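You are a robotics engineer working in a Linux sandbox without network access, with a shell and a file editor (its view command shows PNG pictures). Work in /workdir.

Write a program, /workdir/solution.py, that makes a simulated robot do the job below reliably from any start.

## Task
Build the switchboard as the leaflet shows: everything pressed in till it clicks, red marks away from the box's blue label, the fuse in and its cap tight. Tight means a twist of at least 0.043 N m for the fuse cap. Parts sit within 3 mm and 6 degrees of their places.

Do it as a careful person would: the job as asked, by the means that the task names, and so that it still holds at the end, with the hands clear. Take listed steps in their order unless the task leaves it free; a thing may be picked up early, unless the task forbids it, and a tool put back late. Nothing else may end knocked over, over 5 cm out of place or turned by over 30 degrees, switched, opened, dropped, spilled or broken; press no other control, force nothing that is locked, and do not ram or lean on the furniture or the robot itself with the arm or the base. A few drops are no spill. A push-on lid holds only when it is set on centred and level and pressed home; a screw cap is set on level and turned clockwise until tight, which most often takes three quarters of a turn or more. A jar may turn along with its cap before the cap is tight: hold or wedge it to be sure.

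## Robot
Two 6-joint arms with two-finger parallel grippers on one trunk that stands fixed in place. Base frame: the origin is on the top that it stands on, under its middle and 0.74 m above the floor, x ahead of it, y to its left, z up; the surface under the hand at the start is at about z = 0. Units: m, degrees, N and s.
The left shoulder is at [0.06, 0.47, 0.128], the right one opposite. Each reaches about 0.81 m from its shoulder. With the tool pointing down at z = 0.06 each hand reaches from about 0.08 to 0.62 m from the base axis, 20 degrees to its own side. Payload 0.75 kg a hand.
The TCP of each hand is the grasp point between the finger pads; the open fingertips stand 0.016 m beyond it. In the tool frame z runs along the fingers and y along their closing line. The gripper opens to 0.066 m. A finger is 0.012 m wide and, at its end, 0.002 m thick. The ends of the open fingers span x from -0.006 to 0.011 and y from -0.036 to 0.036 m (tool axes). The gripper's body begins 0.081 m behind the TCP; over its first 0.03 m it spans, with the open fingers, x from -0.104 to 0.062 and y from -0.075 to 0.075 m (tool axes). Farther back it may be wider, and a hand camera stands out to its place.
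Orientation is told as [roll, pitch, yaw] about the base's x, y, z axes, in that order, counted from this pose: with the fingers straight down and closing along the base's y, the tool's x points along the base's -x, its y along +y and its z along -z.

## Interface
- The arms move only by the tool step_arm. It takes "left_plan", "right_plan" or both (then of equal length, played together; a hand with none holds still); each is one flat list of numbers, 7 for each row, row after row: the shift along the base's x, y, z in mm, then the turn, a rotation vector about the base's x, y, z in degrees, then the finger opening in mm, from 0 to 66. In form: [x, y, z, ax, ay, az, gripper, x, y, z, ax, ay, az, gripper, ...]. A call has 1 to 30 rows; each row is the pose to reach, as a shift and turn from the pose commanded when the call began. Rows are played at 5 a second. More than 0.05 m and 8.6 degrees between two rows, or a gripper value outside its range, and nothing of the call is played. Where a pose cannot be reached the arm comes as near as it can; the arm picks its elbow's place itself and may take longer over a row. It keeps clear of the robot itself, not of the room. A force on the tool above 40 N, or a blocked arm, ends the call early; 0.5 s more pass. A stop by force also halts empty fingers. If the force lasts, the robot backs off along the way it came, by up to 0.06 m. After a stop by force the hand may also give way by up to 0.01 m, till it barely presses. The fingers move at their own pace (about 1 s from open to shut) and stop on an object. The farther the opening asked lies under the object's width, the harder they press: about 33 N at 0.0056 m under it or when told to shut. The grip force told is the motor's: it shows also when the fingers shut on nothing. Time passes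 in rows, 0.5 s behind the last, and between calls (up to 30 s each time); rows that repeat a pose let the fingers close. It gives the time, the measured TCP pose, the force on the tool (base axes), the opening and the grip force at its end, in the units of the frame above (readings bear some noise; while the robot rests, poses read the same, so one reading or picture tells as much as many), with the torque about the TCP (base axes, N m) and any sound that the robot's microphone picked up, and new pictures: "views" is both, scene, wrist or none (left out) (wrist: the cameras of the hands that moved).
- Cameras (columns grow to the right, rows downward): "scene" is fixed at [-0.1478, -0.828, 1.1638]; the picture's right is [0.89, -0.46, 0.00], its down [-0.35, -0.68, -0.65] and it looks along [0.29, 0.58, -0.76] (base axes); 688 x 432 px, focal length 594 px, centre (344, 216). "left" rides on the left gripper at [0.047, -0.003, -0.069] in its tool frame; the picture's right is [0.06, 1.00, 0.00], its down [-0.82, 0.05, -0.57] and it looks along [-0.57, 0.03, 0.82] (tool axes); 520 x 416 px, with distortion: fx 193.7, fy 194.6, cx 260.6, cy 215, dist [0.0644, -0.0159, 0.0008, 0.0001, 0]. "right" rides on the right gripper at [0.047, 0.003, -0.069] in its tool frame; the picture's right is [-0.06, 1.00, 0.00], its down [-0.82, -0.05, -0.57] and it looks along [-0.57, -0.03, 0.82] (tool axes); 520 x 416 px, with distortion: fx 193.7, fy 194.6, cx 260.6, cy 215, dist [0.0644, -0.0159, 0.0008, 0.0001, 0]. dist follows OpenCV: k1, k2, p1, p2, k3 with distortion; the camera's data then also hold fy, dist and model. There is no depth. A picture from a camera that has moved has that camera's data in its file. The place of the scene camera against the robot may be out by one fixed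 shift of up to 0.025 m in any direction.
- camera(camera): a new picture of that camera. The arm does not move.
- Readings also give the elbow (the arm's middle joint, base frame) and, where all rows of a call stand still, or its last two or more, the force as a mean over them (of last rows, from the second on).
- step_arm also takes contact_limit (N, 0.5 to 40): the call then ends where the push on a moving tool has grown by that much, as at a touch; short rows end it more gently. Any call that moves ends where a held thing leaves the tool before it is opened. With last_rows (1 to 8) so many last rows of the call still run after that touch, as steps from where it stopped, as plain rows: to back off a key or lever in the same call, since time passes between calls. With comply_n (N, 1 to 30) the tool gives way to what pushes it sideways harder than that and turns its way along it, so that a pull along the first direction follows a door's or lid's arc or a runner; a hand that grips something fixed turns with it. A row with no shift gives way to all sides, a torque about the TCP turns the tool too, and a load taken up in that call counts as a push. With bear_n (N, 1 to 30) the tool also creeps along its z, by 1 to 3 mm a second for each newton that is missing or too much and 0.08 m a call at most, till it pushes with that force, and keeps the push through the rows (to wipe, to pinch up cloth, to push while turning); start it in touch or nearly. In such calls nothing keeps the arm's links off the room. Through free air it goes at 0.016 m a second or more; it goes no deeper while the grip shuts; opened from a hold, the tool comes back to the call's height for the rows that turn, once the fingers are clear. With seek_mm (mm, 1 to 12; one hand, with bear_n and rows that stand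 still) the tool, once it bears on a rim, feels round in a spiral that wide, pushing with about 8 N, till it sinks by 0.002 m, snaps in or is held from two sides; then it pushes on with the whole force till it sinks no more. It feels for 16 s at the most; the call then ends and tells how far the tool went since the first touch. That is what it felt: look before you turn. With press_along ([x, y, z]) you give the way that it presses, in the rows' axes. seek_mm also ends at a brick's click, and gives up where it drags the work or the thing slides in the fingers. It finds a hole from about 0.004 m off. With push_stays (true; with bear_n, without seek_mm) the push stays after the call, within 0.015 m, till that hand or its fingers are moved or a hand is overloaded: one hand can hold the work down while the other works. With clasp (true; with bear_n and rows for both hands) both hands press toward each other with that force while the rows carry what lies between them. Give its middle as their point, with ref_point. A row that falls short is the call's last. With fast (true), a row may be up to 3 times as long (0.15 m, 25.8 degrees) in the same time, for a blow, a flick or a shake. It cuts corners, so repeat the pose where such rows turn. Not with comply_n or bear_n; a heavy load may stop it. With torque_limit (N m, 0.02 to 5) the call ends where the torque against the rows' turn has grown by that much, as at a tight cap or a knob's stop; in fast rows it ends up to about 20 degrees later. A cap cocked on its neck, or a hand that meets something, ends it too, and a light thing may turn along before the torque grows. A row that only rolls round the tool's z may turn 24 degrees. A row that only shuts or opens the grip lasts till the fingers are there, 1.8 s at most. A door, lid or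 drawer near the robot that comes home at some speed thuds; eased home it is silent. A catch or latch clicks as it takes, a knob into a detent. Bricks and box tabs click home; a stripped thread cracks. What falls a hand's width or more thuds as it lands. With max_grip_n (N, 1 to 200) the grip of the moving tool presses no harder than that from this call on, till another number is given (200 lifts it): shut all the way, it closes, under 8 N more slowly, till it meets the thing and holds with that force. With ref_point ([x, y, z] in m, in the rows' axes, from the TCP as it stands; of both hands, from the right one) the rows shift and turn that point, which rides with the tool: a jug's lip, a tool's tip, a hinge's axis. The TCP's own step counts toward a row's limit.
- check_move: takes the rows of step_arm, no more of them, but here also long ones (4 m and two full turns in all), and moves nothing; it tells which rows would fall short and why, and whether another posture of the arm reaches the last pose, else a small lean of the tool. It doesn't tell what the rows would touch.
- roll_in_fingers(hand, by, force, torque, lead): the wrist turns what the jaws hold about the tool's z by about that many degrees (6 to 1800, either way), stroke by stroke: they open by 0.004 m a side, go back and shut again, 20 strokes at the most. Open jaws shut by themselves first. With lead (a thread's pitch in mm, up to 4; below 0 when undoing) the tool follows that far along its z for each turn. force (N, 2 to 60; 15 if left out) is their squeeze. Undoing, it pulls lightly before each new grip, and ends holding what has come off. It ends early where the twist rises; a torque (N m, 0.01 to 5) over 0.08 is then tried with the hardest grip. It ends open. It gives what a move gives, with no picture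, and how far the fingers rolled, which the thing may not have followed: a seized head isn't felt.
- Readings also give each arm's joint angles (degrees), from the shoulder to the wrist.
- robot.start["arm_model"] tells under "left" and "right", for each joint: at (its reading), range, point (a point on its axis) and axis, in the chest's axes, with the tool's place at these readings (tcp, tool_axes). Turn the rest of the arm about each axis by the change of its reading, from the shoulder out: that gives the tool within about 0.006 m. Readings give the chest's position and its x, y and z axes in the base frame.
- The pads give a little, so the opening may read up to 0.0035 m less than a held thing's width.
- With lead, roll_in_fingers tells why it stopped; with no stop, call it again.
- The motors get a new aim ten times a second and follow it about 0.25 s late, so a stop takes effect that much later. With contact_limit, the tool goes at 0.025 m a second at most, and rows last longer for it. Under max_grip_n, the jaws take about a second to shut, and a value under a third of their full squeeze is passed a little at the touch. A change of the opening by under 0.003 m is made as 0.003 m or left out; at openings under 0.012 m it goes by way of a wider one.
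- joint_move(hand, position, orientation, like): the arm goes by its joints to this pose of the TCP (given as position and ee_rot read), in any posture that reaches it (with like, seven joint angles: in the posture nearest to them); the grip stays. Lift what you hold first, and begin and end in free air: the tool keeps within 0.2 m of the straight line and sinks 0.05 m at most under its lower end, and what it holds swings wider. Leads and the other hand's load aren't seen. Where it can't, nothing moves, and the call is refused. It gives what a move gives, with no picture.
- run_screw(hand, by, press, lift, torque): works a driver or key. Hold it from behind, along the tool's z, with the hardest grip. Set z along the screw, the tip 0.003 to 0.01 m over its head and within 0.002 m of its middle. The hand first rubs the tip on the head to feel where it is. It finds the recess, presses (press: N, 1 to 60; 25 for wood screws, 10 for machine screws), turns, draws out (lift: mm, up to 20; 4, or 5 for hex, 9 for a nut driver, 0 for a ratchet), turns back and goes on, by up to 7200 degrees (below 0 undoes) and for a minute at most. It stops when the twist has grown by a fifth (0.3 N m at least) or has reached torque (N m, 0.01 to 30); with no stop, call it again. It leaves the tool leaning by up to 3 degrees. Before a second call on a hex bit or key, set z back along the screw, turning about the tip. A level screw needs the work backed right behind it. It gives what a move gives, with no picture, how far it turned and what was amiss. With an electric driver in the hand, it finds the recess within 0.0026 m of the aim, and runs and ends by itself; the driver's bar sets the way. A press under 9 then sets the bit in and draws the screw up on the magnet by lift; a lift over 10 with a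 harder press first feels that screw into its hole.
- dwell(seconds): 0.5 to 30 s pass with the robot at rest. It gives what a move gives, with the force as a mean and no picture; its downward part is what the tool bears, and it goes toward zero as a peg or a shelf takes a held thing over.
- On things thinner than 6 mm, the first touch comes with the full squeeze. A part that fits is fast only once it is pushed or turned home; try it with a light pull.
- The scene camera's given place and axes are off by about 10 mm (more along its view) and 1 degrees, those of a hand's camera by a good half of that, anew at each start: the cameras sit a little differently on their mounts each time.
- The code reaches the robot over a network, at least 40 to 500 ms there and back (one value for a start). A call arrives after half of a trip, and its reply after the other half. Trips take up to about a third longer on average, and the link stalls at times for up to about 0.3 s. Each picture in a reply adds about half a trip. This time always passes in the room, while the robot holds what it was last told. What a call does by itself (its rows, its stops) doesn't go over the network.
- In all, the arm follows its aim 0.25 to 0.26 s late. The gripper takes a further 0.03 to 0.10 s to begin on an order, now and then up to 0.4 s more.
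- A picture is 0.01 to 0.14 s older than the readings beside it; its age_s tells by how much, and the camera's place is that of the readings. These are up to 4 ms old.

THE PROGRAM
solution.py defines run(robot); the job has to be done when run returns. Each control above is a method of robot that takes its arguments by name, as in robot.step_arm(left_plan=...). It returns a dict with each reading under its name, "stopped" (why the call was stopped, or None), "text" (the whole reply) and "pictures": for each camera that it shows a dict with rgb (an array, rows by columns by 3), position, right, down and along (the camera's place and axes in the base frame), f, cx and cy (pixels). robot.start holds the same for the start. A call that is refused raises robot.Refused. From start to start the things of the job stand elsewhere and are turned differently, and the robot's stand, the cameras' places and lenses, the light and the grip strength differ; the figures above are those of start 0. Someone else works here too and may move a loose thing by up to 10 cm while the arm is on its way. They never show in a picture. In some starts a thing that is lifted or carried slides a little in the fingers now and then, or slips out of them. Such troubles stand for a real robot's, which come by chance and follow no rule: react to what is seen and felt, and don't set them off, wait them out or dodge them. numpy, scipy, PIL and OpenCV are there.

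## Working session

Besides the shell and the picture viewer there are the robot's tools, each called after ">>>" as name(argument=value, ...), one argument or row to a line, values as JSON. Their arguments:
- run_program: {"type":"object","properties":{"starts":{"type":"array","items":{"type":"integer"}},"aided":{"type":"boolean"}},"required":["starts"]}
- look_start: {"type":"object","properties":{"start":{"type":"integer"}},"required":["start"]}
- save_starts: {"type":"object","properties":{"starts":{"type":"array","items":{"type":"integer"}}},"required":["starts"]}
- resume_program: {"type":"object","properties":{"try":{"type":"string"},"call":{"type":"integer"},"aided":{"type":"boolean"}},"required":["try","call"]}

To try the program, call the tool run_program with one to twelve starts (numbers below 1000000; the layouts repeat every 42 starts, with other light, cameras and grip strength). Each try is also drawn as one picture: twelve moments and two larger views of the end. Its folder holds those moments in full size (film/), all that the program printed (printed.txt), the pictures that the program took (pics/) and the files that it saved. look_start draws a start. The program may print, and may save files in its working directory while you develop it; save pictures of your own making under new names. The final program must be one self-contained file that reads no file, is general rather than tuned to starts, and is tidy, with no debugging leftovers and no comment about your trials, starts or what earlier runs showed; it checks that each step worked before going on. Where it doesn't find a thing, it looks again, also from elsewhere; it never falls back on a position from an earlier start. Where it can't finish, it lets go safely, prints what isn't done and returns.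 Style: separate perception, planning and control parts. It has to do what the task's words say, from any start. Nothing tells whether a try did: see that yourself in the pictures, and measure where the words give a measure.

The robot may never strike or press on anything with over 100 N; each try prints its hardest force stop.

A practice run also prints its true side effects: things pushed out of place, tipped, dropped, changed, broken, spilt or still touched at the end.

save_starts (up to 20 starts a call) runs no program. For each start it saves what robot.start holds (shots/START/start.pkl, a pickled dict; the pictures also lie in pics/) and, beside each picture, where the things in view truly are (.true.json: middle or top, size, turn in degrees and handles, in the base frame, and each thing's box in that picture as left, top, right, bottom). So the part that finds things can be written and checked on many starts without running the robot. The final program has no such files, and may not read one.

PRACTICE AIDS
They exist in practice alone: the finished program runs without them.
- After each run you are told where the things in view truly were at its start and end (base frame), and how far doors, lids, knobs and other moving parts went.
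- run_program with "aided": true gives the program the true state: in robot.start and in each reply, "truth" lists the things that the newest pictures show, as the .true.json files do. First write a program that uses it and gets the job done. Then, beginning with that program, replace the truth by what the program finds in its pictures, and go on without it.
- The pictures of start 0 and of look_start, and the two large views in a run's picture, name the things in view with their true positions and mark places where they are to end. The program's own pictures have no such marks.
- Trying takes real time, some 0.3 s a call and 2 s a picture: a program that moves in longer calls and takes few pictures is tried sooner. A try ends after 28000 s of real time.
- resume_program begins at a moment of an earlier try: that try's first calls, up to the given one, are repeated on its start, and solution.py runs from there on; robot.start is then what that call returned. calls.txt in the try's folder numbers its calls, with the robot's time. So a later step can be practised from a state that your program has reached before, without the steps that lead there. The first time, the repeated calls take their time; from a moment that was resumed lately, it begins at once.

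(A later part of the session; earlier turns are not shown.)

```bash
cd /workdir; cat src/35_world*
```

```text
# ======================================================================================================
# Perception: the map of the things, and the arms' errors
# ======================================================================================================

def spread(shifts, turns):
    """A covariance from standard deviations in mm and degrees."""
    return np.diag(np.r_[np.broadcast_to(shifts, 3), np.broadcast_to(turns, 3) * DEG] ** 2.0)


def turned(covariance, rotation):
    """A covariance in its parent's axes, told in those of a frame that is turned so."""
    both_parts = np.kron(np.eye(2), rotation[:3, :3].T)
    return both_parts @ covariance @ both_parts.T


# An arm's errors: its joints' zeros, the flex of joints 2 to 5, the pose of its base and that of its hand.
ARM_DOUBT = np.r_[np.array([1.2, 1.2, 1, 2.2, 2.2, 3, 0.12, 0.12, 0.4, 0.4]) * DEG,
                  5, 5, 4, np.full(3, 0.9 * DEG), 0.8, 0.5, 0.8, np.full(3, 0.3 * DEG)]
ARM_DRIFT = np.r_[np.array([0.01, 0.01, 0.01, 0.02, 0.02, 0.02]) * DEG, np.zeros(4), 0.05, 0.05, 0.05, np.zeros(9)]
HAND_OFFSET = np.array([0.9, 0, 0.6, 0, -0.2 * DEG, 0])
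PICTURE_NOISE = spread(0.15, 0.07)
SLIDE, TUMBLE = spread((4, 0.7, 4), (2, 10, 2)), spread((3, 3, 5), (10, 10, 6))

# Kinds that share an outline, and into how many turns about its axis such a part fits it.
LOOKALIKES = {kind: (kinds, turns) for kinds, turns in ((NARROW, 2), (WIDE, 4), (('knob',), 18), (('box',), 2))
              for kind in kinds}
# What a patch of colour may be: its classes, its height, its least and greatest area, and the kinds.
CLUES = [((WHITE,), 22, 110, 4200, ('fuse holder', 'regulator')), ((WARM,), 10, 500, 3800, ('frame', 'block')),
         ((DARK, SLATE, RED), 12, 170, 1300, ('knob', 'fuse cap')), ((WHITE,), 4, 50, 330, ('fuse',))]


class Thing:
    """A part. Its pose is told from its parent: the table (None), another thing, or a hand."""

    def __init__(self, kind, cells):
        self.kind, self.cells = kind, cells
        self.pose, self.parent, self.seen_in, self.best_fit, self.fallen = np.eye(4), None, None, 0.0, False
        kinds, turns = LOOKALIKES.get(kind, ((kind,), 1))
        self.kinds, self.votes = kinds, np.zeros((len(kinds), turns))

    @property
    def shape(self):
        return SHAPES[self.kind]

    @property
    def kind_margin(self):
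        best = np.sort(self.votes.max(1))
        return best[-1] - best[-2] if len(best) > 1 else np.inf

    @property
    def turn_margin(self):
        votes = self.votes[self.kinds.index(self.kind)]
        return np.inf if self.shape.turns > 1 else votes[0] - votes[len(votes) // 4 or 1:len(votes) * 3 // 4 + 1].max()

    @property
    def certainty(self):
        return min(self.kind_margin, self.turn_margin)


class World:
    """One Kalman filter over the arms' errors and the things' poses, fed by the hand cameras."""

    def __init__(self):
        count = len(ARM_DOUBT)
        self.errors = {hand: np.r_[np.zeros(count - 6), HAND_OFFSET] for hand in HANDS}
        self.arm_cells = {hand: np.arange(count) + count * k for k, hand in enumerate(HANDS)}
        self.covariance = np.diag(np.tile(ARM_DOUBT, 2) ** 2)
        self.mounts, self.things, self.box = dict(CAMERA_MOUNT), [], None
        self.last_loss, self.riddles, self.fuse_in_block = None, [], True

    def hand_pose(self, hand, joints, errors=None):
        """Where the hand truly is at these joint readings."""
        errors = self.errors[hand] if errors is None else errors
        flex = np.zeros(errors.shape[:-1] + (6,))
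        flex[..., 1:5] = errors[..., 6:10]
        pose = chain(hand, joints + errors[..., :6] + flex * gravity_load(hand, joints))[0]
        return self._base(hand, errors) @ pose @ twist(errors[..., 16:])

    def joints_for(self, hand, poses):
        """The joint readings at which the hand is truly at these poses."""
        errors = self.errors[hand]
        joints = solve_joints(hand, inverse(self._base(hand, errors)) @ poses @ inverse(twist(errors[16:]))) - errors[:6]
        return joints - np.r_[0, errors[6:10], 0] * gravity_load(hand, joints)

    @staticmethod
    def _base(hand, errors):
        return shift(SHOULDER[hand]) @ twist(errors[..., 10:16]) @ shift(-SHOULDER[hand])

    def camera(self, view):
        return self.hand_pose(view.hand, view.joints) @ self.mounts[view.hand]

    def pose_of(self, thing):
        """The pose on the table of a thing that isn't held."""
        return thing.pose if thing.parent is None else self.pose_of(thing.parent) @ thing.pose

    def standing(self):
        return [thing for thing in self.things if thing.parent not in HANDS]

    def add(self, kind, pose, covariance=None, parent=None):
        taken = {thing.cells[0] for thing in self.things}
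        first = next(cell for cell in itertools.count(2 * len(ARM_DOUBT), 6) if cell not in taken)
        self.covariance = np.pad(self.covariance, (0, max(0, first + 6 - len(self.covariance))))
        thing = Thing(kind, np.arange(first, first + 6))
        self.things.append(thing)
        self.put(thing, pose, covariance, parent)
        return thing

    def put(self, thing, pose, covariance=None, parent=None):
        """Starts a thing's pose anew. The covariance is in the parent's axes; by default it lies on the table."""
        if covariance is None:
            covariance = spread((25, 25, 0.25), (0.4, 0.4, 25))
        thing.pose, thing.parent, thing.fallen = pose, parent, False
        self.covariance[thing.cells] = self.covariance[:, thing.cells] = 0
        self.loosen(thing, covariance)

    def loosen(self, thing, covariance):
        free = np.r_[np.ones(5), 1 if thing.shape.turns < 12 else 0.01]
        self.covariance[np.ix_(thing.cells, thing.cells)] += turned(covariance, thing.pose) * np.outer(free, free)

    def remove(self, thing):
        self.things = [other for other in self.things if thing not in (other, other.parent)]

    def lose(self, thing, place):
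        self.remove(thing)
        self.last_loss = place * (1, 1, 0)

    def forget_certainty(self):
        """Keeps the estimates but not the trust in them, so that the first pictures can be weighed again."""
        self.covariance[:] = 0
        for cells in self.arm_cells.values():
            self.covariance[cells, cells] = ARM_DOUBT ** 2
        self.put(self.box, self.box.pose, spread((25, 25, 0.05), (0.03, 0.03, 10)))

    def in_camera(self, view, thing):
        if thing.parent == view.hand:
            return inverse(self.mounts[view.hand]) @ thing.pose
        return inverse(self.camera(view)) @ self.pose_of(thing)

    def scene(self, view, without=()):
        """The things and the robot's footings as (shape, pose in the camera's frame) pairs."""
        back = inverse(self.camera(view))
        return [(thing.shape, self.in_camera(view, thing) if thing.parent == view.hand else back @ self.pose_of(thing))
                for thing in self.things if thing not in without and thing.parent in (view.hand, None, *self.things)
                ] + [(shape, back @ pose) for shape, pose in FOOTINGS]

    def _sensitivity(self, view, thing, seen):
        """How a thing's pose in the camera's frame goes with the filter's state, and the noise beside that."""
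        slope = np.zeros((6, len(self.covariance)))
        slope[:, thing.cells] = np.eye(6)
        distance = norm(apply(seen, thing.shape.middle))
        blur, sight = distance / view.focal[0], unit(apply(seen, thing.shape.middle)) @ seen[:3, :3]
        noise = spread(0.05 + 0.15 * blur, (0.04 + 0.25 * blur) / thing.shape.radius / DEG)
        noise[:3, :3] += np.outer(sight, sight) * (0.25 * blur * distance / thing.shape.radius) ** 2
        if thing.parent not in HANDS:
            if thing.parent is not None:
                slope[:, thing.parent.cells] = adjoint(inverse(thing.pose))
            errors = self.errors[view.hand]
            nudged = self.hand_pose(view.hand, view.joints, errors + 1e-5 * np.eye(len(errors)))
            moves = untwist(inverse(self.hand_pose(view.hand, view.joints)) @ nudged).T / 1e-5
            lever = adjoint(inverse(self.mounts[view.hand] @ seen))
            slope[:, self.arm_cells[view.hand]] = -lever @ moves
            noise += lever @ PICTURE_NOISE @ lever.T
        return slope, noise

    def doubt(self, view, thing):
        """The covariance of a thing's pose in the camera's frame."""
        slope, noise = self._sensitivity(view, thing, self.in_camera(view, thing))
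        return slope @ self.covariance @ slope.T + 2 * noise

    def _correct(self, view, thing, fit):
        expected = self.in_camera(view, thing)
        slope, noise = self._sensitivity(view, thing, expected)
        shared = self.covariance @ slope.T
        gain = np.linalg.inv(np.eye(6) + fit.information @ (slope @ shared + noise))
        change = shared @ gain @ (fit.information @ untwist(inverse(expected) @ fit.pose) + fit.pull)
        self.covariance -= shared @ gain @ fit.information @ shared.T
        self.covariance = (self.covariance + self.covariance.T) / 2
        for hand, cells in self.arm_cells.items():
            self.errors[hand] = self.errors[hand] + change[cells]
        for other in self.things:
            other.pose = other.pose @ twist(change[other.cells])
        thing.seen_in, thing.best_fit = view, max(thing.best_fit, fit.score)

    def _vote(self, view, thing, fit, others):
        """Weighs the kinds and turns that a thing may have, and takes over the best."""
        turns = thing.votes.shape[1]
        if thing.votes.size == 1 or thing.certainty > 150:
            return
        spins = planar(0, 0, np.arange(turns) * 2 * np.pi / turns)
        variants = [(SHAPES[kind], fit.pose @ spin) for kind in thing.kinds for spin in spins]
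        thing.votes += variant_support(view, variants, others).reshape(thing.votes.shape)
        now = thing.votes[thing.kinds.index(thing.kind), 0]
        kind, spin = np.unravel_index(thing.votes.argmax(), thing.votes.shape)
        if thing.votes.max() > now + 0.5 and thing.parent is None:
            thing.kind, thing.votes = thing.kinds[kind], np.roll(thing.votes, -spin, 1)
            thing.pose = thing.pose @ spins[spin]
            change = adjoint(inverse(spins[spin]))
            self.covariance[thing.cells] = change @ self.covariance[thing.cells]
            self.covariance[:, thing.cells] = self.covariance[:, thing.cells] @ change.T
            return spins[spin]

    def measure(self, view, thing, guess=None, search=None):
        """Fits a thing where it is expected, or at a guess. Where that holds, the filter learns from it."""
        others, up = self.scene(view, [thing]), self.camera(view)[2, :3]
        if guess is None:
            guess = self.in_camera(view, thing)
        fit = EdgeFit(view, thing.shape, guess, self.doubt(view, thing) if search is None else search, others, up)
        if fit.score > 0.3:
            spin = self._vote(view, thing, fit, others) if thing.parent is None else None
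            if spin is not None:
                nearby = turned(spread(1, (1, 1, 8 if thing.kind == 'knob' else 1)), np.eye(3))
                fit = EdgeFit(view, thing.shape, fit.pose @ spin, nearby, others, up)
        likeness = Likeness(view, thing.shape, fit.pose, others)
        found = (fit.score > 0.45 and likeness.inside > 0.12 and fit.score + likeness.inside / 2 > 0.8
                 and fit.length > (12 if thing.kind == 'fuse' else 25))
        note('   measure', thing.kind, found, 'score', fit.score, 'len', int(fit.length), 'in', likeness.inside, 'shown', likeness.shown, 'd', untwist(inverse(self.in_camera(view, thing)) @ fit.pose) / [1, 1, 1, DEG, DEG, DEG]) if VERBOSE or not found else 0  #D
        if found:
            self._correct(view, thing, fit)
        return found

    def measure_contents(self, view):
        """Measures the parts in the box that are in view. Tells whether most are where they should be."""
        parts = [part for part in self.things if part.parent is self.box
                 and Likeness(view, part.shape, self.in_camera(view, part), self.scene(view, [part])).shown > 0.2]
        return sum(self.measure(view, part) for part in parts) > max(len(parts) / 2, 1)

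    def track(self, view, thing):
        """Measures a held part, which may have slid, or a fallen one, which may lie tilted.

        It is taken to do so only where that fits the picture clearly better.
        """
        self.loosen(thing, spread(0.1, 0.1))
        guess, others, up = self.in_camera(view, thing), self.scene(view, [thing]), self.camera(view)[2, :3]
        play, known = TUMBLE if thing.fallen else SLIDE, self.doubt(view, thing)
        still, *moved = (EdgeFit(view, thing.shape, guess, known + scale * turned(play, thing.pose), others, up)
                         for scale in (0, 0.1, 1))
        best = max(moved, key=lambda fit: fit.score)
        if best.score < 0.72 or best.score < still.score + 0.08 + 0.4 * (1 - best.score):
            return self.measure(view, thing)
        note('   SLID', thing.kind, thing.fallen, still.score, best.score, mm(inverse(guess) @ best.pose))  #D
        self.loosen(thing, play)
        return self.measure(view, thing, best.pose, turned(play, thing.pose) / 25)

    def prepare(self, view):
        view.hide_fingers(self.mounts[view.hand])
        cells = self.arm_cells[view.hand]
        self.covariance[cells, cells] += ARM_DRIFT ** 2

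    def sweep(self, view, reach=420, thorough=False):
        """Checks all loose things in a picture, drops those that are gone and adds those that are new."""
        doubted = []
        for thing in sorted(self.things, key=lambda thing: -thing.shape.radius):
            if thing.parent is not None or thing not in self.things:
                continue
            seen = self.in_camera(view, thing)
            if norm(seen[:3, 3]) > reach + 2 * thing.shape.radius or apply(seen, thing.shape.corners)[:, 2].max() < 50:
                continue
            likeness = Likeness(view, thing.shape, seen, self.scene(view, [thing]))
            if likeness.shown < {'box': 0.06, 'frame': 0.25}.get(thing.kind, 0.7):
                continue
            if (self.track if thing.fallen else self.measure)(view, thing) or thing is self.box:
                continue
            if likeness.bare > 0.75:
                note('  gone', thing.kind, thing.pose[:3, 3])  #D
                self.lose(thing, thing.pose[:3, 3])
            else:
                doubted.append(thing)
        self.discover(view, doubted, reach, thorough)

    def unexplained(self, view, without=()):
        """The pixels' classes, with -1 where a known thing or a finger shows."""
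        mask = np.zeros(view.labels.shape, np.uint8)
        for shape, pose in self.scene(view, without)[:-len(FOOTINGS)]:
            for corners in shape.solids:
                corners = apply(pose, corners)
                if corners[:, 2].min() > 10:
                    cv2.fillConvexPoly(mask, cv2.convexHull(np.rint(view.project(corners)).astype(np.int32)), 1)
        return np.where((cv2.dilate(mask, np.ones((5, 5), np.uint8)) > 0) | view.hidden, -1, view.labels)

    def patches(self, view, labels, classes, height, reach):
        """The patches of these classes on the table: each one's middle, area, share of table round it, and
        whether it is cut off by a finger or the picture's edge."""
        camera, out_of_sight = self.camera(view), np.pad(view.hidden[2:-2, 2:-2], 2, constant_values=True)
        mask = cv2.morphologyEx(np.isin(labels, classes).astype(np.uint8), cv2.MORPH_OPEN, np.ones((2, 2), np.uint8))
        numbers = ndimage.label(mask)[0]
        for number, area in enumerate(ndimage.find_objects(numbers), 1):
            area = tuple(slice(max(part.start - 6, 0), part.stop + 6) for part in area)
            patch = numbers[area] == number
            if patch.sum() < 25:
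                continue
            rays = view.rays(np.argwhere(patch)[:, ::-1] + (area[1].start, area[0].start)) @ camera[:3, :3].T
            depth = (camera[2, 3] - height) / np.maximum(-rays[:, 2], 0.05)
            middle = np.average(camera[:3, 3] + rays * depth[:, None], axis=0, weights=depth ** 3)
            ring = labels[area][ndimage.binary_dilation(patch, iterations=5) & ~patch]
            cut = out_of_sight[area][ndimage.binary_dilation(patch, iterations=2)].sum() > 8
            distance = norm(middle - camera[:3, 3])
            if distance < min(reach, 2.2 * (camera[2, 3] - height)) and -90 < middle[0] < 740:
                yield middle, (depth ** 3).sum() / (camera[2, 3] - height) / view.focal.prod(), np.mean(ring <= TABLE), cut

    def discover(self, view, doubted, reach, thorough):
        labels = self.unexplained(view, doubted)
        for classes, height, least, most, kinds in CLUES[:None if thorough else -1]:
            for seed, area, free, cut in list(self.patches(view, labels, classes, height, reach)):
                if not least < area < most or free < 0.25 or min(norm(seed[:2] - base) - r for base, r in FEET) < 0:
                    continue
                self.riddles.append(seed)
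                if cut and 'frame' not in kinds:
                    continue
                camera = self.camera(view)
                options = [match_template(view, labels, camera, SHAPES[kind], rest, seed, 8 + SHAPES[kind].radius / 2)
                           + (kind,) for kind in kinds for rest in likely_rests(kind, thorough)]
                options.sort(key=lambda option: -option[0])
                for worth, pose, kind in options[:2]:
                    if worth > max(0.5 * least, 0.75 * options[0][0]) and self._adopt(view, kind, pose, doubted, thorough):
                        labels = self.unexplained(view, doubted)
                        break

    def _adopt(self, view, kind, pose, doubted, fallen):
        """Takes a guessed thing into the map if its edges and colours bear it out."""
        camera, shape, others = self.camera(view), SHAPES[kind], self.scene(view, doubted)
        search = turned(spread((2.5, 2.5, 1.5), (0.7, 0.7, 170 / shape.radius)), pose)
        fit = EdgeFit(view, shape, inverse(camera) @ pose, search, others, camera[2, :3])
        likeness = Likeness(view, shape, fit.pose, others)
        middle = apply(camera @ fit.pose, shape.middle)
        clashes = [thing for thing in self.standing() if thing.kind != 'frame' != kind
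                   and thing.shape.distance(apply(inverse(self.pose_of(thing)), middle)) < 3
                   or thing.kind == 'frame' == kind and norm(self.pose_of(thing)[:3, 3] - middle) < 40]
        good = (fit.score > 0.5 and likeness.inside > 0.55 and fit.score + likeness.inside > 1.3
                and likeness.around > 0.6 and likeness.shown > (0.55 if kind == 'frame' else 0.85))
        note('  adopt?', kind, good, middle.round(), 'score', fit.score, 'in', likeness.inside, 'around', likeness.around, 'shown', likeness.shown, len(clashes)) if VERBOSE or good else 0  #D
        if not good or any(thing not in doubted for thing in clashes):
            return False
        for thing in clashes:
            self.remove(thing)
        thing = self.add(kind, pose)
        if not self.measure(view, thing, fit.pose, search / 4):
            self.remove(thing)
            return False
        thing.fallen = fallen and kind != 'block'
        if kind == 'block' and self.fuse_in_block:
            self.add('fuse', FUSE_IN_BLOCK, spread(0.5, 1.5), thing)
        return True

    def find_fallen(self, views, kind, place):
        """Takes a part into the map that lies anyhow, on or against other things near a place."""
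        fallen_case(self, views, (kind, place))  #D
        shape, random = SHAPES[kind], np.random.default_rng(0)
        middles = random.uniform((-130, -130, 3), (130, 130, 80), (100000, 3)) + place * (1, 1, 0)
        gaps = np.min([thing.shape.distance(apply(inverse(self.pose_of(thing)), middles)) for thing in self.standing()], 0)
        middles = middles[(gaps > -8) & (gaps < 0.8 * shape.radius)][:30000]
        if len(views) < 3 or len(middles) < 1000:
            return False
        backdrops = [Backdrop(view, self.camera(view), self.scene(view)) for view in views]
        pose, worth = fit_to_backdrops(backdrops, shape, middles, random)
        note('  FALLEN?', kind, worth, mm(pose), apply(pose, shape.middle))  #D
        if worth < 0.5:
            return False
        thing = self.add(kind, pose, spread(1.5, 100 / shape.radius))
        thing.fallen = True
        for view in views:
            self.measure(view, thing)
        return True

    def open_riddles(self):
        """The places where patches were seen that no known thing explains, those seen most often first."""
        seeds, places = np.reshape(self.riddles, (-1, 3)), []
        for thing in self.standing():
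            seeds = seeds[thing.shape.distance(apply(inverse(self.pose_of(thing)), seeds)) > 12]
        while len(seeds):
            near = norm(seeds[:, None] - seeds) < 20
            group = near[near.sum(1).argmax()]
            places.append(seeds[group].mean(0))
            seeds = seeds[norm(seeds - places[-1]) > 45]
        return places

    def refind_box(self, view):
        """Looks for the box, with all that is in it, round where it was."""
        parts = [thing for thing in self.things if self.box in (thing, thing.parent)]
        camera, before = self.camera(view), self.box.pose
        shape = Shape([(paint, apply(inverse(before) @ self.pose_of(part), corners)) for part in parts
                       for paint, corners in zip(part.shape.paints, part.shape.solids)], [], spacing=3.0)
        labels = np.where(view.hidden, -1, view.labels)
        pose = match_template(view, labels, camera, shape, np.eye(4), before[:3, 3], 110)[1]
        pose = pose @ planar(0, 0, np.pi * (pose[:3, 0] @ before[:3, 0] < 0))
        fit = EdgeFit(view, shape, inverse(camera) @ pose, spread((5, 5, 3), (1, 1, 3)), [], camera[2, :3])
        note('  refind', fit.score, mm(inverse(before) @ pose))  #D
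        if fit.score < 0.55:
            return False
        self.put(self.box, pose, spread((15, 15, 0.05), (0.03, 0.03, 8)))
        for thing in self.things:
            if thing.parent is None and thing is not self.box and self.box.shape.distance(apply(inverse(pose), thing.pose[:3, 3])) < 5:
                self.remove(thing)
        return self.measure(view, self.box, fit.pose, spread(1, 0.5))

    def find_box(self, view):
        """The best fit of the box to the greatest patch of its plate's colour, as (worth, pose), or None."""
        labels = np.where(view.hidden, -1, view.labels)
        patches = [patch for patch in self.patches(view, labels, (SLATE,), PLATE_TOP, 600)
                   if 4000 < patch[1] < 35000 and 60 < patch[0][0] < 600]
        if patches:
            seed = max(patches, key=lambda patch: patch[1])[0]
            return match_template(view, labels, self.camera(view), SHAPES['box'], np.eye(4), seed, 50)

    def fix_box(self, view, pose):
        """Fits the box from a rough pose in this picture. Neighbouring fits are tried, as its slots repeat."""
        camera, shape = self.camera(view), SHAPES['box']
        others = self.scene(view, [thing for thing in self.things if self.box in (thing, thing.parent)])
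        search = spread((5, 5, 8), (3, 3, 3))
        fits = [EdgeFit(view, shape, inverse(camera) @ pose @ planar(x, 0, yaw), search, others, camera[2, :3])
                for x, yaw in ((0, 0), (-12, 0), (12, 0), (0, np.pi))[:3 if self.box else 4]]
        best = max(fits, key=lambda fit: fit.score)
        note('  fix_box', [round(float(f.score), 2) for f in fits])  #D
        if best.score < 0.55:
            return False
        if self.box is None:
            flat = camera @ best.pose
            self.box = self.add('box', planar(*flat[:2, 3], heading(flat[:, 0])), spread((40, 40, 0.05), (0.03, 0.03, 15)))
        return self.measure(view, self.box, best.pose, spread(1, 0.5))


FEET = [(np.zeros(2), 55)] + [(SHOULDER[hand][:2], 100) for hand in HANDS]


def likely_rests(kind, thorough):
    """The ways of resting that look different: those in which parts are laid out, or all."""
    rests = SHAPES[kind].rests
    if kind == 'fuse':
        return rests[1:]
    if len(rests) == 6:
        return [rests[k] for k in ((0, 1, 3, 5) if thorough else (0, 1) if kind in NARROW else (0,))]
    return rests[:2 if thorough else 1]


def learn_world(world, views):
    """Finds the box, learns the arms' errors from it, and then maps the other things."""
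    for view in views:
        world.prepare(view)
    guesses = [(*guess, view) for view in views for guess in [world.find_box(view)] if guess]
    guesses.sort(key=lambda guess: -guess[0])
    good = []
    for worth, pose, view in guesses:
        if world.box is not None:
            if sum(other.hand == view.hand for other in good) > 1:
                pose = world.box.pose
            else:
                pose = world.find_box(view)[1]
                pose = pose @ planar(0, 0, np.pi * (pose[:3, 0] @ world.box.pose[:3, 0] < 0))
                if norm(pose[:3, 3] - world.box.pose[:3, 3]) > 110 or pose[:3, 0] @ world.box.pose[:3, 0] < 0.9:
                    continue
        if worth > 6000 and world.fix_box(view, pose):
            good.append(view)
    if {view.hand for view in good} != set(HANDS):
        return False
    seen = [world.in_camera(view, world.box) for view in good]
    world.forget_certainty()
    for view, guess in zip(good, seen):
        world.measure(view, world.box, guess, spread(2, 1))
    return True
```

```bash
cd /workdir; cat src/30_vision*
```

```text
# ======================================================================================================
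# Perception: single pictures
# ======================================================================================================

TABLE_COLOUR = np.array(PAINT['table'][1], float)
# How far a pixel's class (columns) speaks for the class that is expected there (rows).
SUPPORT = np.array([[1.0, -0.5, -0.3, -0.5, -1.0, -1.0, -1.0],
                    [-1.0, 1.0, -0.6, 0.0, -0.6, -0.6, -0.6],
                    [-1.0, -0.4, 1.0, 0.8, -0.2, -0.6, -0.6],
                    [-1.0, 0.1, 0.0, 1.0, -0.6, -0.6, -0.6],
                    [-1.0, -0.2, 0.0, -0.6, 1.0, 0.3, -0.6],
                    [-1.0, -0.3, -0.3, -0.3, 0.3, 3.0, -0.6],
                    [-0.3, -0.6, -0.3, -0.6, -0.6, -0.6, 1.5]], np.float32)
# How often a paint of each class (rows) shows as each class (columns).
APPEARANCE = 0.02 + 0.7 * np.eye(7) + 0.08 * (SUPPORT >= 0)


class View:
    """A hand camera's picture, with the arm's readings beside it.

    It is white-balanced on the table, whose hue is taken from this and the camera's earlier pictures (casts).
    """

    def __init__(self, picture, hand, joints, opening, casts=()):
        self.hand, self.joints, self.opening = hand, joints, opening
        self.focal = np.array([picture['f'], picture.get('fy', picture['f'])])
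        self.centre = np.array([picture['cx'], picture['cy']])
        self.lens = np.array(picture.get('dist', np.zeros(5)), float)
        raw = picture['rgb'].astype(np.float32) + 1
        self.size = np.array(raw.shape[1::-1])
        small = cv2.resize(raw, None, fx=0.25, fy=0.25, interpolation=cv2.INTER_AREA).reshape(-1, 3)
        hues, lit = small / small[:, 1:2], small[:, 1] > 38
        greenness = np.where(lit & (hues[:, 0] < 1) & (hues[:, 2] > 0.7), -np.log(hues[:, 0] * hues[:, 2]) / 2, -1)
        self.cast = np.median(hues[greenness > np.percentile(greenness, 93) - 0.05], 0)
        cast = np.median([self.cast, *casts], 0)
        table = lit & (np.abs(hues - cast).max(1) < 0.05)
        level = np.median(small[table, 1]) if table.mean() > 0.02 else 85
        self.image = raw * (TABLE_COLOUR / cast / level).astype(np.float32)
        self.labels = classify(self.image)
        self.hidden = np.zeros(raw.shape[:2], bool)

    def project(self, points):
        """Pixels of points in the camera's frame."""
        x, y = np.moveaxis(points[..., :2] / np.maximum(points[..., 2:], 1e-3), -1, 0)
        r2 = np.minimum(x * x + y * y, 3.5)
        k1, k2, p1, p2 = self.lens[:4]
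        gain = 1 + r2 * (k1 + r2 * k2)
        return np.stack([x * gain + 2 * p1 * x * y + p2 * (r2 + 2 * x * x),
                         y * gain + 2 * p2 * x * y + p1 * (r2 + 2 * y * y)], -1) * self.focal + self.centre

    def rays(self, pixels):
        rays = np.ones(np.shape(pixels)[:-1] + (3,))
        rays[..., :2] = (pixels - self.centre) / self.focal
        for _ in range(4):
            rays[..., :2] += (pixels - self.project(rays)) / self.focal / 1.05
        return rays

    def sample(self, pixels):
        return cv2.remap(self.image, pixels.astype(np.float32), None, cv2.INTER_LINEAR,
                         borderMode=cv2.BORDER_REPLICATE)

    def label_at(self, points, labels=None):
        """The class that shows where these points of the camera's frame lie; -1 where the picture doesn't tell."""
        pixels = np.rint(self.project(points)).astype(int)
        inside = (points[..., 2] > 10) & ((pixels > 2) & (pixels < self.size - 3)).all(-1)
        column, row = np.moveaxis(pixels * inside[..., None], -1, 0)
        return np.where(inside & ~self.hidden[row, column], (self.labels if labels is None else labels)[row, column], -1)

    def hide_fingers(self, mount):
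        mask = np.zeros(self.hidden.shape, np.uint8)
        edge = np.array([TIP_FRONT + EDGE_FRONT * back for back in (42, 30, 15, 0)]
                        + [TIP_REAR + EDGE_REAR * back for back in (0, 25, 50, 65)]) + self.opening / 2 * Y
        for side in both(1):
            pixels = self.project(apply(inverse(mount), edge * (1, side, 1)))
            out, bottom = self.centre[0] + side * self.size[0], 2 * self.size[1]
            outline = [(out, pixels[0, 1] - 12), pixels[0] - (0, 6), *pixels[1:], (pixels[-1, 0], bottom), (out, bottom)]
            cv2.fillPoly(mask, [np.rint(outline).astype(np.int32)], 1)
        self.hidden = cv2.dilate(mask, np.ones((7, 7) if self.opening > 10 else (3, 3), np.uint8)) > 0


def classify(image):
    """The class of each pixel, from its brightness and hue against the table's."""
    red, green, blue = np.log(cv2.GaussianBlur(image, (0, 0), 0.7) / TABLE_COLOUR.astype(np.float32)).transpose(2, 0, 1)
    light, rosy, bluish = (red + green + blue) / 3, red - green, blue - green
    labels = np.full(light.shape, TABLE, np.int8)
    labels[(rosy > 0.11) & (light > -0.2)] = WHITE
    labels[light > 0.42] = WHITE
    labels[(rosy > 0.08) & (bluish > 0.14) & (light < 0.35)] = SLATE
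    labels[(light < -0.7) | ((light < -0.33) & (rosy > 0.11))] = DARK
    labels[(rosy > 0.15) & (bluish < -0.2) & (light > -0.8)] = WARM
    labels[(rosy > 0.62) & (bluish > -0.25) & (light > -0.8)] = RED
    labels[(rosy < -0.25) & (bluish < -0.2) & (light > -0.8)] = GREEN
    return labels


def render(scene, rays):
    """What the rays meet of the (shape, pose in the camera's frame) pairs: depth, item, class and normal."""
    depth, item = np.full(len(rays), np.inf), np.full(len(rays), -1)
    label, colour, normal = np.full(len(rays), TABLE), np.tile(TABLE_COLOUR, (len(rays), 1)), np.zeros((len(rays), 3))
    directions = unit(rays)
    for index, (shape, pose) in enumerate(scene):
        middle = apply(pose, shape.middle)
        near = np.flatnonzero(middle @ middle - (directions @ middle) ** 2 < shape.radius ** 2)
        if len(near):
            far, solid, facing = shape.cast(inverse(pose)[:3, 3], rays[near] @ pose[:3, :3])
            front = far < depth[near]
            hit = near[front]
            depth[hit], item[hit], normal[hit] = far[front], index, facing[front] @ pose[:3, :3].T
            label[hit], colour[hit] = shape.classes[solid[front]], shape.colours[solid[front]]
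    return depth, item, label, colour, normal


def edge_normals(view, points, steps):
    """Pixels of edge points, the edges' normals there, and the steps' lengths in pixels."""
    pixels = view.project(points)
    along = (view.project(points + 0.05 * steps) - pixels) / 0.05
    return pixels, unit(along)[:, ::-1] * (-1, 1), norm(along)


def visible_edges(view, shape, pose, others, up):
    """The edge points that should show, and the change of colour expected across each."""
    toward = inverse(pose)[:3, 3] - shape.points
    index = np.flatnonzero(((shape.sides * toward[:, None]).sum(-1) > 0).any(1))
    index = index[view.label_at(apply(pose, shape.points[index])) >= 0]
    points = apply(pose, shape.points[index])
    normals = edge_normals(view, points, shape.steps[index] @ pose[:3, :3].T)[1]
    across = np.c_[normals / view.focal, np.zeros(len(index))]
    rays = np.concatenate([points / points[:, 2:] + reach * across for reach in (0.15, -0.15, 1.2, -1.2)])
    depth, item, _, colour, facing = render([(shape, pose), *others], rays)
    painted = norm(colour[:len(index)] - colour[len(index):2 * len(index)]) > 0
    colour[item >= 0] *= 0.68 + 0.32 * (facing[item >= 0] @ up)[:, None]
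    if shape.by_hue:
        colour -= colour.mean(1, keepdims=True)
    depth, colour = depth.reshape(4, -1)[:2] - points[:, 2], colour.reshape(4, -1, 3)
    contrast = colour[0] - colour[1]
    good = painted & (np.abs(depth).min(0) < 1) & (depth.min(0) > -1.5) & (norm(contrast) > 25)
    good &= norm(colour[2] - colour[3] - contrast) < 0.5 * norm(contrast)
    return index[good], contrast[good]


def edge_profiles(view, pixels, normals, contrast, reach):
    """How much of the expected change of colour is found at each offset along the normals."""
    offsets = np.arange(-reach - 1, reach + 1.01, 0.5)
    line = pixels[:, None] + offsets[:, None] * normals[:, None]
    colours = sum(view.sample(line + aside * normals[:, None, ::-1] * (1, -1)) for aside in (-1, 0, 1)) / 3
    change = np.einsum('ijk,ik->ij', colours[:, 4:] - colours[:, :-4], contrast)
    return offsets[2:-2], change / (contrast ** 2).sum(1)[:, None]


def nearest_peaks(offsets, strength, expected, spread):
    """The offset and strength of each profile's best peak near where it is expected."""
    peak = np.zeros(strength.shape, bool)
    peak[:, 1:-1] = (strength[:, 1:-1] >= strength[:, :-2]) & (strength[:, 1:-1] > strength[:, 2:])
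    worth = peak * strength * np.exp(-0.5 * ((offsets - np.reshape(expected, (-1, 1))) / spread) ** 2)
    rows, best = np.arange(len(worth)), np.clip(worth.argmax(1), 1, len(offsets) - 2)
    before, top, after = (strength[rows, best + k] for k in (-1, 0, 1))
    fine = np.clip((before - after) / np.minimum(before - 2 * top + after, -1e-6), -1, 1)
    return offsets[best] + 0.25 * fine, np.where(worth[rows, best] > 0, top, 0)


class EdgeFit:
    """A shape's pose in the camera's frame, fitted to a picture's edges from a guess and its covariance.

    score is the share of its edges that were found; information and pull are the normal equations of the
    picture alone, for a small change of the fitted pose.
    """

    def __init__(self, view, shape, guess, covariance, others, up):
        self.pose, self.score, self.length = guess, 0.0, 0.0
        self.information, self.pull = np.zeros((6, 6)), np.zeros(6)
        prior, scatter = np.linalg.inv(covariance), np.linalg.cholesky(covariance)
        random, reach = np.random.default_rng(0), None
        for _ in range(5):
            index, contrast = visible_edges(view, shape, self.pose, others, up)
            if len(index) < 8:
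                self.score = self.length = 0.0
                return
            points = shape.points[index]
            pixels, normals, lengths = edge_normals(view, apply(self.pose, points),
                                                    shape.steps[index] @ self.pose[:3, :3].T)
            nudged = view.project(apply(self.pose @ twist(1e-4 * np.eye(6)), points))
            slope = ((nudged - pixels) * normals).sum(-1).T / 1e-4
            if reach is None:
                doubt = np.percentile(norm(slope @ scatter), 80)
                reach = np.clip(2.5 * doubt, 3, 36)
            offsets, strength = edge_profiles(view, pixels, normals, contrast, int(reach))
            change = np.zeros(6)
            if reach > 4:
                tries = random.normal(size=(3000, 6)) @ scatter.T * min(1, reach / 2.5 / doubt)
                tries[0] = 0
                some = random.permutation(len(index))[:200]
                smooth = cv2.GaussianBlur(np.clip(strength[some], -0.1, 0.5), (0, 0), reach / 4, sigmaY=0.01)
                smooth[:, [0, -1]] = 0
                cell = np.clip(np.rint(2 * (slope[some] @ tries.T - offsets[0])).astype(int), 0, len(offsets) - 1)
                change = tries[np.take_along_axis(smooth, cell, 1).sum(0).argmax()]
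            gone, share = untwist(inverse(guess) @ self.pose), np.minimum(lengths / 3, 1)
            for spread in (4, 3, 2, 1.5) if reach > 4 else (2, 1.5, 1, 1):
                found, height = nearest_peaks(offsets, strength, slope @ change, spread)
                weight = share * np.clip(height / 0.25, 0, 1) ** 2 / (1 + (2 * (found - slope @ change) / spread) ** 2) ** 2
                weight *= 5 / (1 + weight.sum() / 150)
                self.information = slope.T @ (slope * weight[:, None])
                change = np.linalg.solve(self.information + prior, slope.T @ (weight * found) - prior @ gone)
            miss = found - slope @ change
            self.pose, self.pull = self.pose @ twist(change), slope.T @ (weight * miss)
            self.score = np.average((height > 0.12) & (np.abs(miss) < 0.9), weights=lengths)
            self.length = lengths.sum()
            if reach <= 3 and np.percentile(np.abs(slope @ change), 90) < 0.7:
                return
            reach = max(3, reach / 2.2)


def find_mount(views):
    """The camera's true pose on its hand, from the outline of the fingers at several openings."""
    nominal, edges = CAMERA_MOUNT[views[0].hand], []
    for first, last, count in ((TIP_FRONT + 32 * EDGE_FRONT, TIP_FRONT, 24), (TIP_FRONT, TIP_REAR, 6),
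                               (TIP_REAR, TIP_REAR + 45 * EDGE_REAR, 30)):
        edges += [(first + (last - first) * k / (count + 3), unit(last - first)) for k in range(2, count + 2)]
    points, steps = np.swapaxes(edges, 0, 1)
    steps = np.concatenate([steps, steps * (-1, 1, -1)])
    points = [np.concatenate([(points + view.opening / 2 * Y) * (1, side, 1) for side in (1, -1)]) for view in views]

    def mounted(error):
        return shift(error[..., :3]) @ nominal @ twist(error * (0, 0, 0, DEG, DEG, DEG))

    def outline(error):
        back = inverse(mounted(error))
        return [edge_normals(view, apply(back, p), steps @ back[:3, :3].T)[:2] for view, p in zip(views, points)]

    tries = np.pad(lattice(*[np.arange(-20, 21, 2)] * 3), ((0, 0), (0, 3)))
    worth = np.zeros(len(tries))
    for view, p, (_, normals) in zip(views, points, outline(np.zeros(6))):
        light = np.minimum(np.log(cv2.GaussianBlur(view.image.mean(2), (0, 0), 2.5)), np.log(90))
        pixels = view.project(apply(inverse(mounted(tries)), p[::2]))
        outer, inner = (cv2.remap(light, (pixels + s * normals[::2]).astype(np.float32), None, cv2.INTER_LINEAR,
                                  borderMode=cv2.BORDER_REPLICATE) for s in (4, -4))
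        worth += (outer - inner).sum(1)
    error = tries[worth.argmax()]
    for spread in (4, 3, 2, 1.5):
        marks = []
        for view, (pixels, normals) in zip(views, outline(error)):
            found, height = nearest_peaks(*edge_profiles(view, pixels, normals, np.full((len(pixels), 3), 50.0), 8), 0, spread)
            marks.append((pixels + found[:, None] * normals, normals, np.clip(height / 0.3, 0, 1)))

        def misses(trial):
            return np.concatenate([((pixels - mark) * normals).sum(1) * weight
                                   for (pixels, _), (mark, normals, weight) in zip(outline(trial), marks)]
                                  + [trial / (10, 10, 10, 1.2, 1.2, 1.2)])
        result = least_squares(misses, error, loss='cauchy', f_scale=0.15 * spread, max_nfev=12)
        error = result.x
    sharp = np.concatenate([weight for _, _, weight in marks]) > 0.5
    return mounted(error), np.mean(sharp & (np.abs(result.fun[:-6]) < 0.6))


def match_template(view, labels, camera, shape, rest, seed, span):
    """The pose near a seed, resting so on the table, that explains the most pixels, and the area it explains."""
    corners = apply(rest, shape.corners)
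    height, radius = corners[:, 2].max() * 0.85, norm(corners[:, :2]).max()
    cell = max(1.2, radius / 22)
    slant = norm(seed[:2] - camera[:2, 3]) / max(camera[2, 3] - height, 20)
    inner = int((radius + height * min(slant, 1.5)) / cell) + 1
    outer = inner + int(span / cell) + 1
    steps = np.arange(-outer, outer + 1) * cell
    ground = lattice(steps + seed[0], steps + seed[1], [height]).reshape(len(steps), len(steps), 3)
    seen = view.label_at(apply(inverse(camera), ground), labels)
    evidence = {c: np.where(seen < 0, np.float32(-0.1), SUPPORT[c, seen]) for c in set(shape.classes)}
    core = slice(outer - inner, outer + inner + 1)
    rays = ground[core, core].reshape(-1, 3) - camera[:3, 3]
    near = np.flatnonzero(norm(np.cross(unit(rays), np.r_[seed[:2], height / 2] - camera[:3, 3])) < shape.radius + 4)
    turns = shape.turns if rest[2, 2] > 0.99 else 1
    best = (-np.inf, None)
    for yaw in np.arange(0, 2 * np.pi / turns, min(15 * DEG, 7 / radius)):
        pose = planar(seed[0], seed[1], yaw) @ rest
        depth, solid, _ = shape.cast(apply(inverse(pose), camera[:3, 3]), rays[near] @ pose[:3, :3])
        template = np.full(len(rays), -1)
        template[near] = np.where(np.isfinite(depth), shape.classes[solid], -1)
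        template = template.reshape(2 * inner + 1, -1)
        worth = sum(cv2.matchTemplate(e, (template == c).astype(np.float32), cv2.TM_CCORR) for c, e in evidence.items())
        if worth.max() * cell ** 2 > best[0]:
            offset = (np.array(np.unravel_index(worth.argmax(), worth.shape)) - (outer - inner)) * cell
            best = worth.max() * cell ** 2, shift(np.r_[offset, 0]) @ pose
    return best


class Backdrop:
    """A picture held against the known things: how far each pixel speaks for a paint in front of them instead."""

    def __init__(self, view, camera, scene):
        self.view, self.back, seen = view, inverse(camera), view.labels.ravel()
        self.depth, item, expected, _, normal = render(scene, view.rays(np.indices(view.labels.shape).reshape(2, -1)[::-1].T))
        surface, free = 14 * (item + 1) + 2 * expected + (normal @ camera[2, :3] > 0.7), ~view.hidden.ravel()
        counts = np.full((surface.max() + 1, 7), 5.0)
        np.add.at(counts, (surface[free], seen[free]), 1)
        usual = np.maximum(counts / counts.sum(1, keepdims=True), 0.04)
        self.gain = np.log(APPEARANCE[:, seen] / usual[surface, seen]) * free

    def worth(self, poses, points, normals, classes):
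        """For each pose of a part, the mean evidence over its outline, from samples of its surface."""
        poses = self.back @ poses
        points = apply(poses, points)
        facing = np.maximum(-(normals @ np.swapaxes(poses[:, :3, :3], 1, 2) * unit(points)).sum(-1), 0)
        pixels = np.rint(self.view.project(points)).astype(int)
        inside = ((pixels >= 0) & (pixels < self.view.size)).all(-1)
        cells = (pixels[..., 1] * self.view.size[0] + pixels[..., 0]) * inside
        return 4 * np.mean(self.gain[classes, cells] * facing * (inside & (points[..., 2] < self.depth[cells] + 2)), 1)


def fit_to_backdrops(backdrops, shape, middles, random):
    """The pose, however tilted and with its middle near one of these, that the pictures agree on best, and its worth."""
    samples = shape.surface(random)

    def worth(poses, count):
        each = np.array([np.concatenate([backdrop.worth(some, *(column[:count] for column in samples))
                                         for some in np.array_split(poses, 10)]) for backdrop in backdrops])
        sunk = np.maximum(-1 - (poses[:, 2, :3] @ shape.corners.T).min(1) - poses[:, 2, 3], 0)
        return (each.sum(0) - each.max(0) / 2) / (len(each) - 0.5) - sunk / 10

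    centred = shift(shape.middle)
    poses = rigid(Rotation.from_quat(random.normal(size=(len(middles), 4))).as_matrix(), middles) @ inverse(centred)
    worths = worth(poses, 50)
    for keep, step, count in [(250, 6, 50)] * 2 + [(80, 4, 100)] * 3 + [(25, 2.5, 250)] * 4 + [(8, 1, 600)] * 5:
        poses = poses[np.argsort(-worths)[:keep]]
        moves = random.normal(size=(keep, 30, 6)) * random.uniform(0.2, 1, (keep, 30, 1)) * step
        moves[..., 3:] *= 1.5 / shape.radius
        moves[:, 0] = 0
        tries = poses[:, None] @ centred @ twist(moves) @ inverse(centred)
        worths = worth(tries.reshape(-1, 4, 4), count).reshape(keep, -1)
        poses, worths = tries[np.arange(keep), worths.argmax(1)], worths.max(1)
    return poses[worths.argmax()], worths.max()


def window(view, shape, pose, margin):
    """The pixels round a shape, thinned out where there are many, and the size of their grid."""
    corners = apply(pose, shape.corners)
    if corners[:, 2].max() < 15:
        return np.zeros((0, 2), int), (0, 0), 1
    pixels = view.project(corners[corners[:, 2] >= 15])
    low = np.maximum(pixels.min(0) - margin, 0).astype(int)
    high = np.minimum(pixels.max(0) + margin + 1, view.size).astype(int)
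    step = 1 + int(np.sqrt(np.prod(np.maximum(high - low, 0))) / 90)
    columns, rows = (np.arange(a, b, step) for a, b in zip(low, high))
    return lattice(rows, columns)[:, ::-1].astype(int), (len(rows), len(columns)), step


class Likeness:
    """How well the pixels' classes bear out a shape at a pose, among other shapes.

    shown: the share of it that is in view; inside: the share of that which has the right class; bare: the
    share that shows the table instead; around: the share of its surround that shows the table or the others.
    """

    def __init__(self, view, shape, pose, others):
        self.shown = self.inside = self.bare = self.around = self.area = 0.0
        pixels, size, step = window(view, shape, pose, 6)
        if not len(pixels):
            return
        rays = view.rays(pixels)
        _, item, expected, _, _ = render([(shape, pose), *others], rays)
        whole = render([(shape, pose)], rays)[1] == 0
        seen, free = view.labels[pixels[:, 1], pixels[:, 0]], ~view.hidden[pixels[:, 1], pixels[:, 0]]
        mine = (item == 0) & free
        ring = ndimage.binary_dilation(whole.reshape(size), iterations=max(2, 5 // step))
        ring = (ring & ~ndimage.binary_dilation(whole.reshape(size))).ravel() & free
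        if mine.any() and ring.any():
            framed = view.project(apply(pose, shape.points))
            self.shown = mine.sum() / whole.sum() * ((framed > 0) & (framed < view.size)).all(1).mean()
            self.inside, self.bare = np.mean(SUPPORT[expected[mine], seen[mine]] > 0.5), np.mean(seen[mine] == TABLE)
            self.around = np.mean((seen[ring] == TABLE) | (item[ring] > 0))
            self.area = mine.sum() * step ** 2


def variant_support(view, variants, others):
    """For each of several (shape, pose) pairs with one outline, how well its face's markings match the picture."""
    pixels, size, step = window(view, *variants[0], 4)
    rays = view.rays(pixels)
    drawn = [render([variant], rays) for variant in variants]
    solid = np.all([depth < np.inf for depth, *_ in drawn], 0)
    solid &= (drawn[0][0] < render(others, rays)[0]) & ~view.hidden[pixels[:, 1], pixels[:, 0]]
    face = np.any([normal @ variants[0][1][:3, 2] > 0.9 for *_, normal in drawn], 0)
    telling = ndimage.binary_erosion((solid & face).reshape(size))
    if telling.sum() < 20:
        return np.zeros(len(variants))

    def logs(colours, blur):
        return np.log(cv2.GaussianBlur(colours.reshape(*size, 3).astype(np.float32), (0, 0), blur) + 15)[telling]
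    seen = logs(view.image[pixels[:, 1], pixels[:, 0]], 0.6)
    misses = np.array([logs(colour, 0.6 + 0.5 / step) - seen for _, _, _, colour, _ in drawn])
    plain = np.ptp(misses, axis=0).max(1)
    misses -= np.median(misses[0, plain <= np.percentile(plain, 20) + 0.02], 0).clip(-0.9, 0.9).mean()
    misses -= np.median(misses, 1, keepdims=True).clip(-0.08, 0.08)
    costs = 0.5 * misses.mean(2) ** 2 + 6 * misses.var(2)
    return -8 * step ** 2 * np.minimum(costs, 0.5).sum(1)
```

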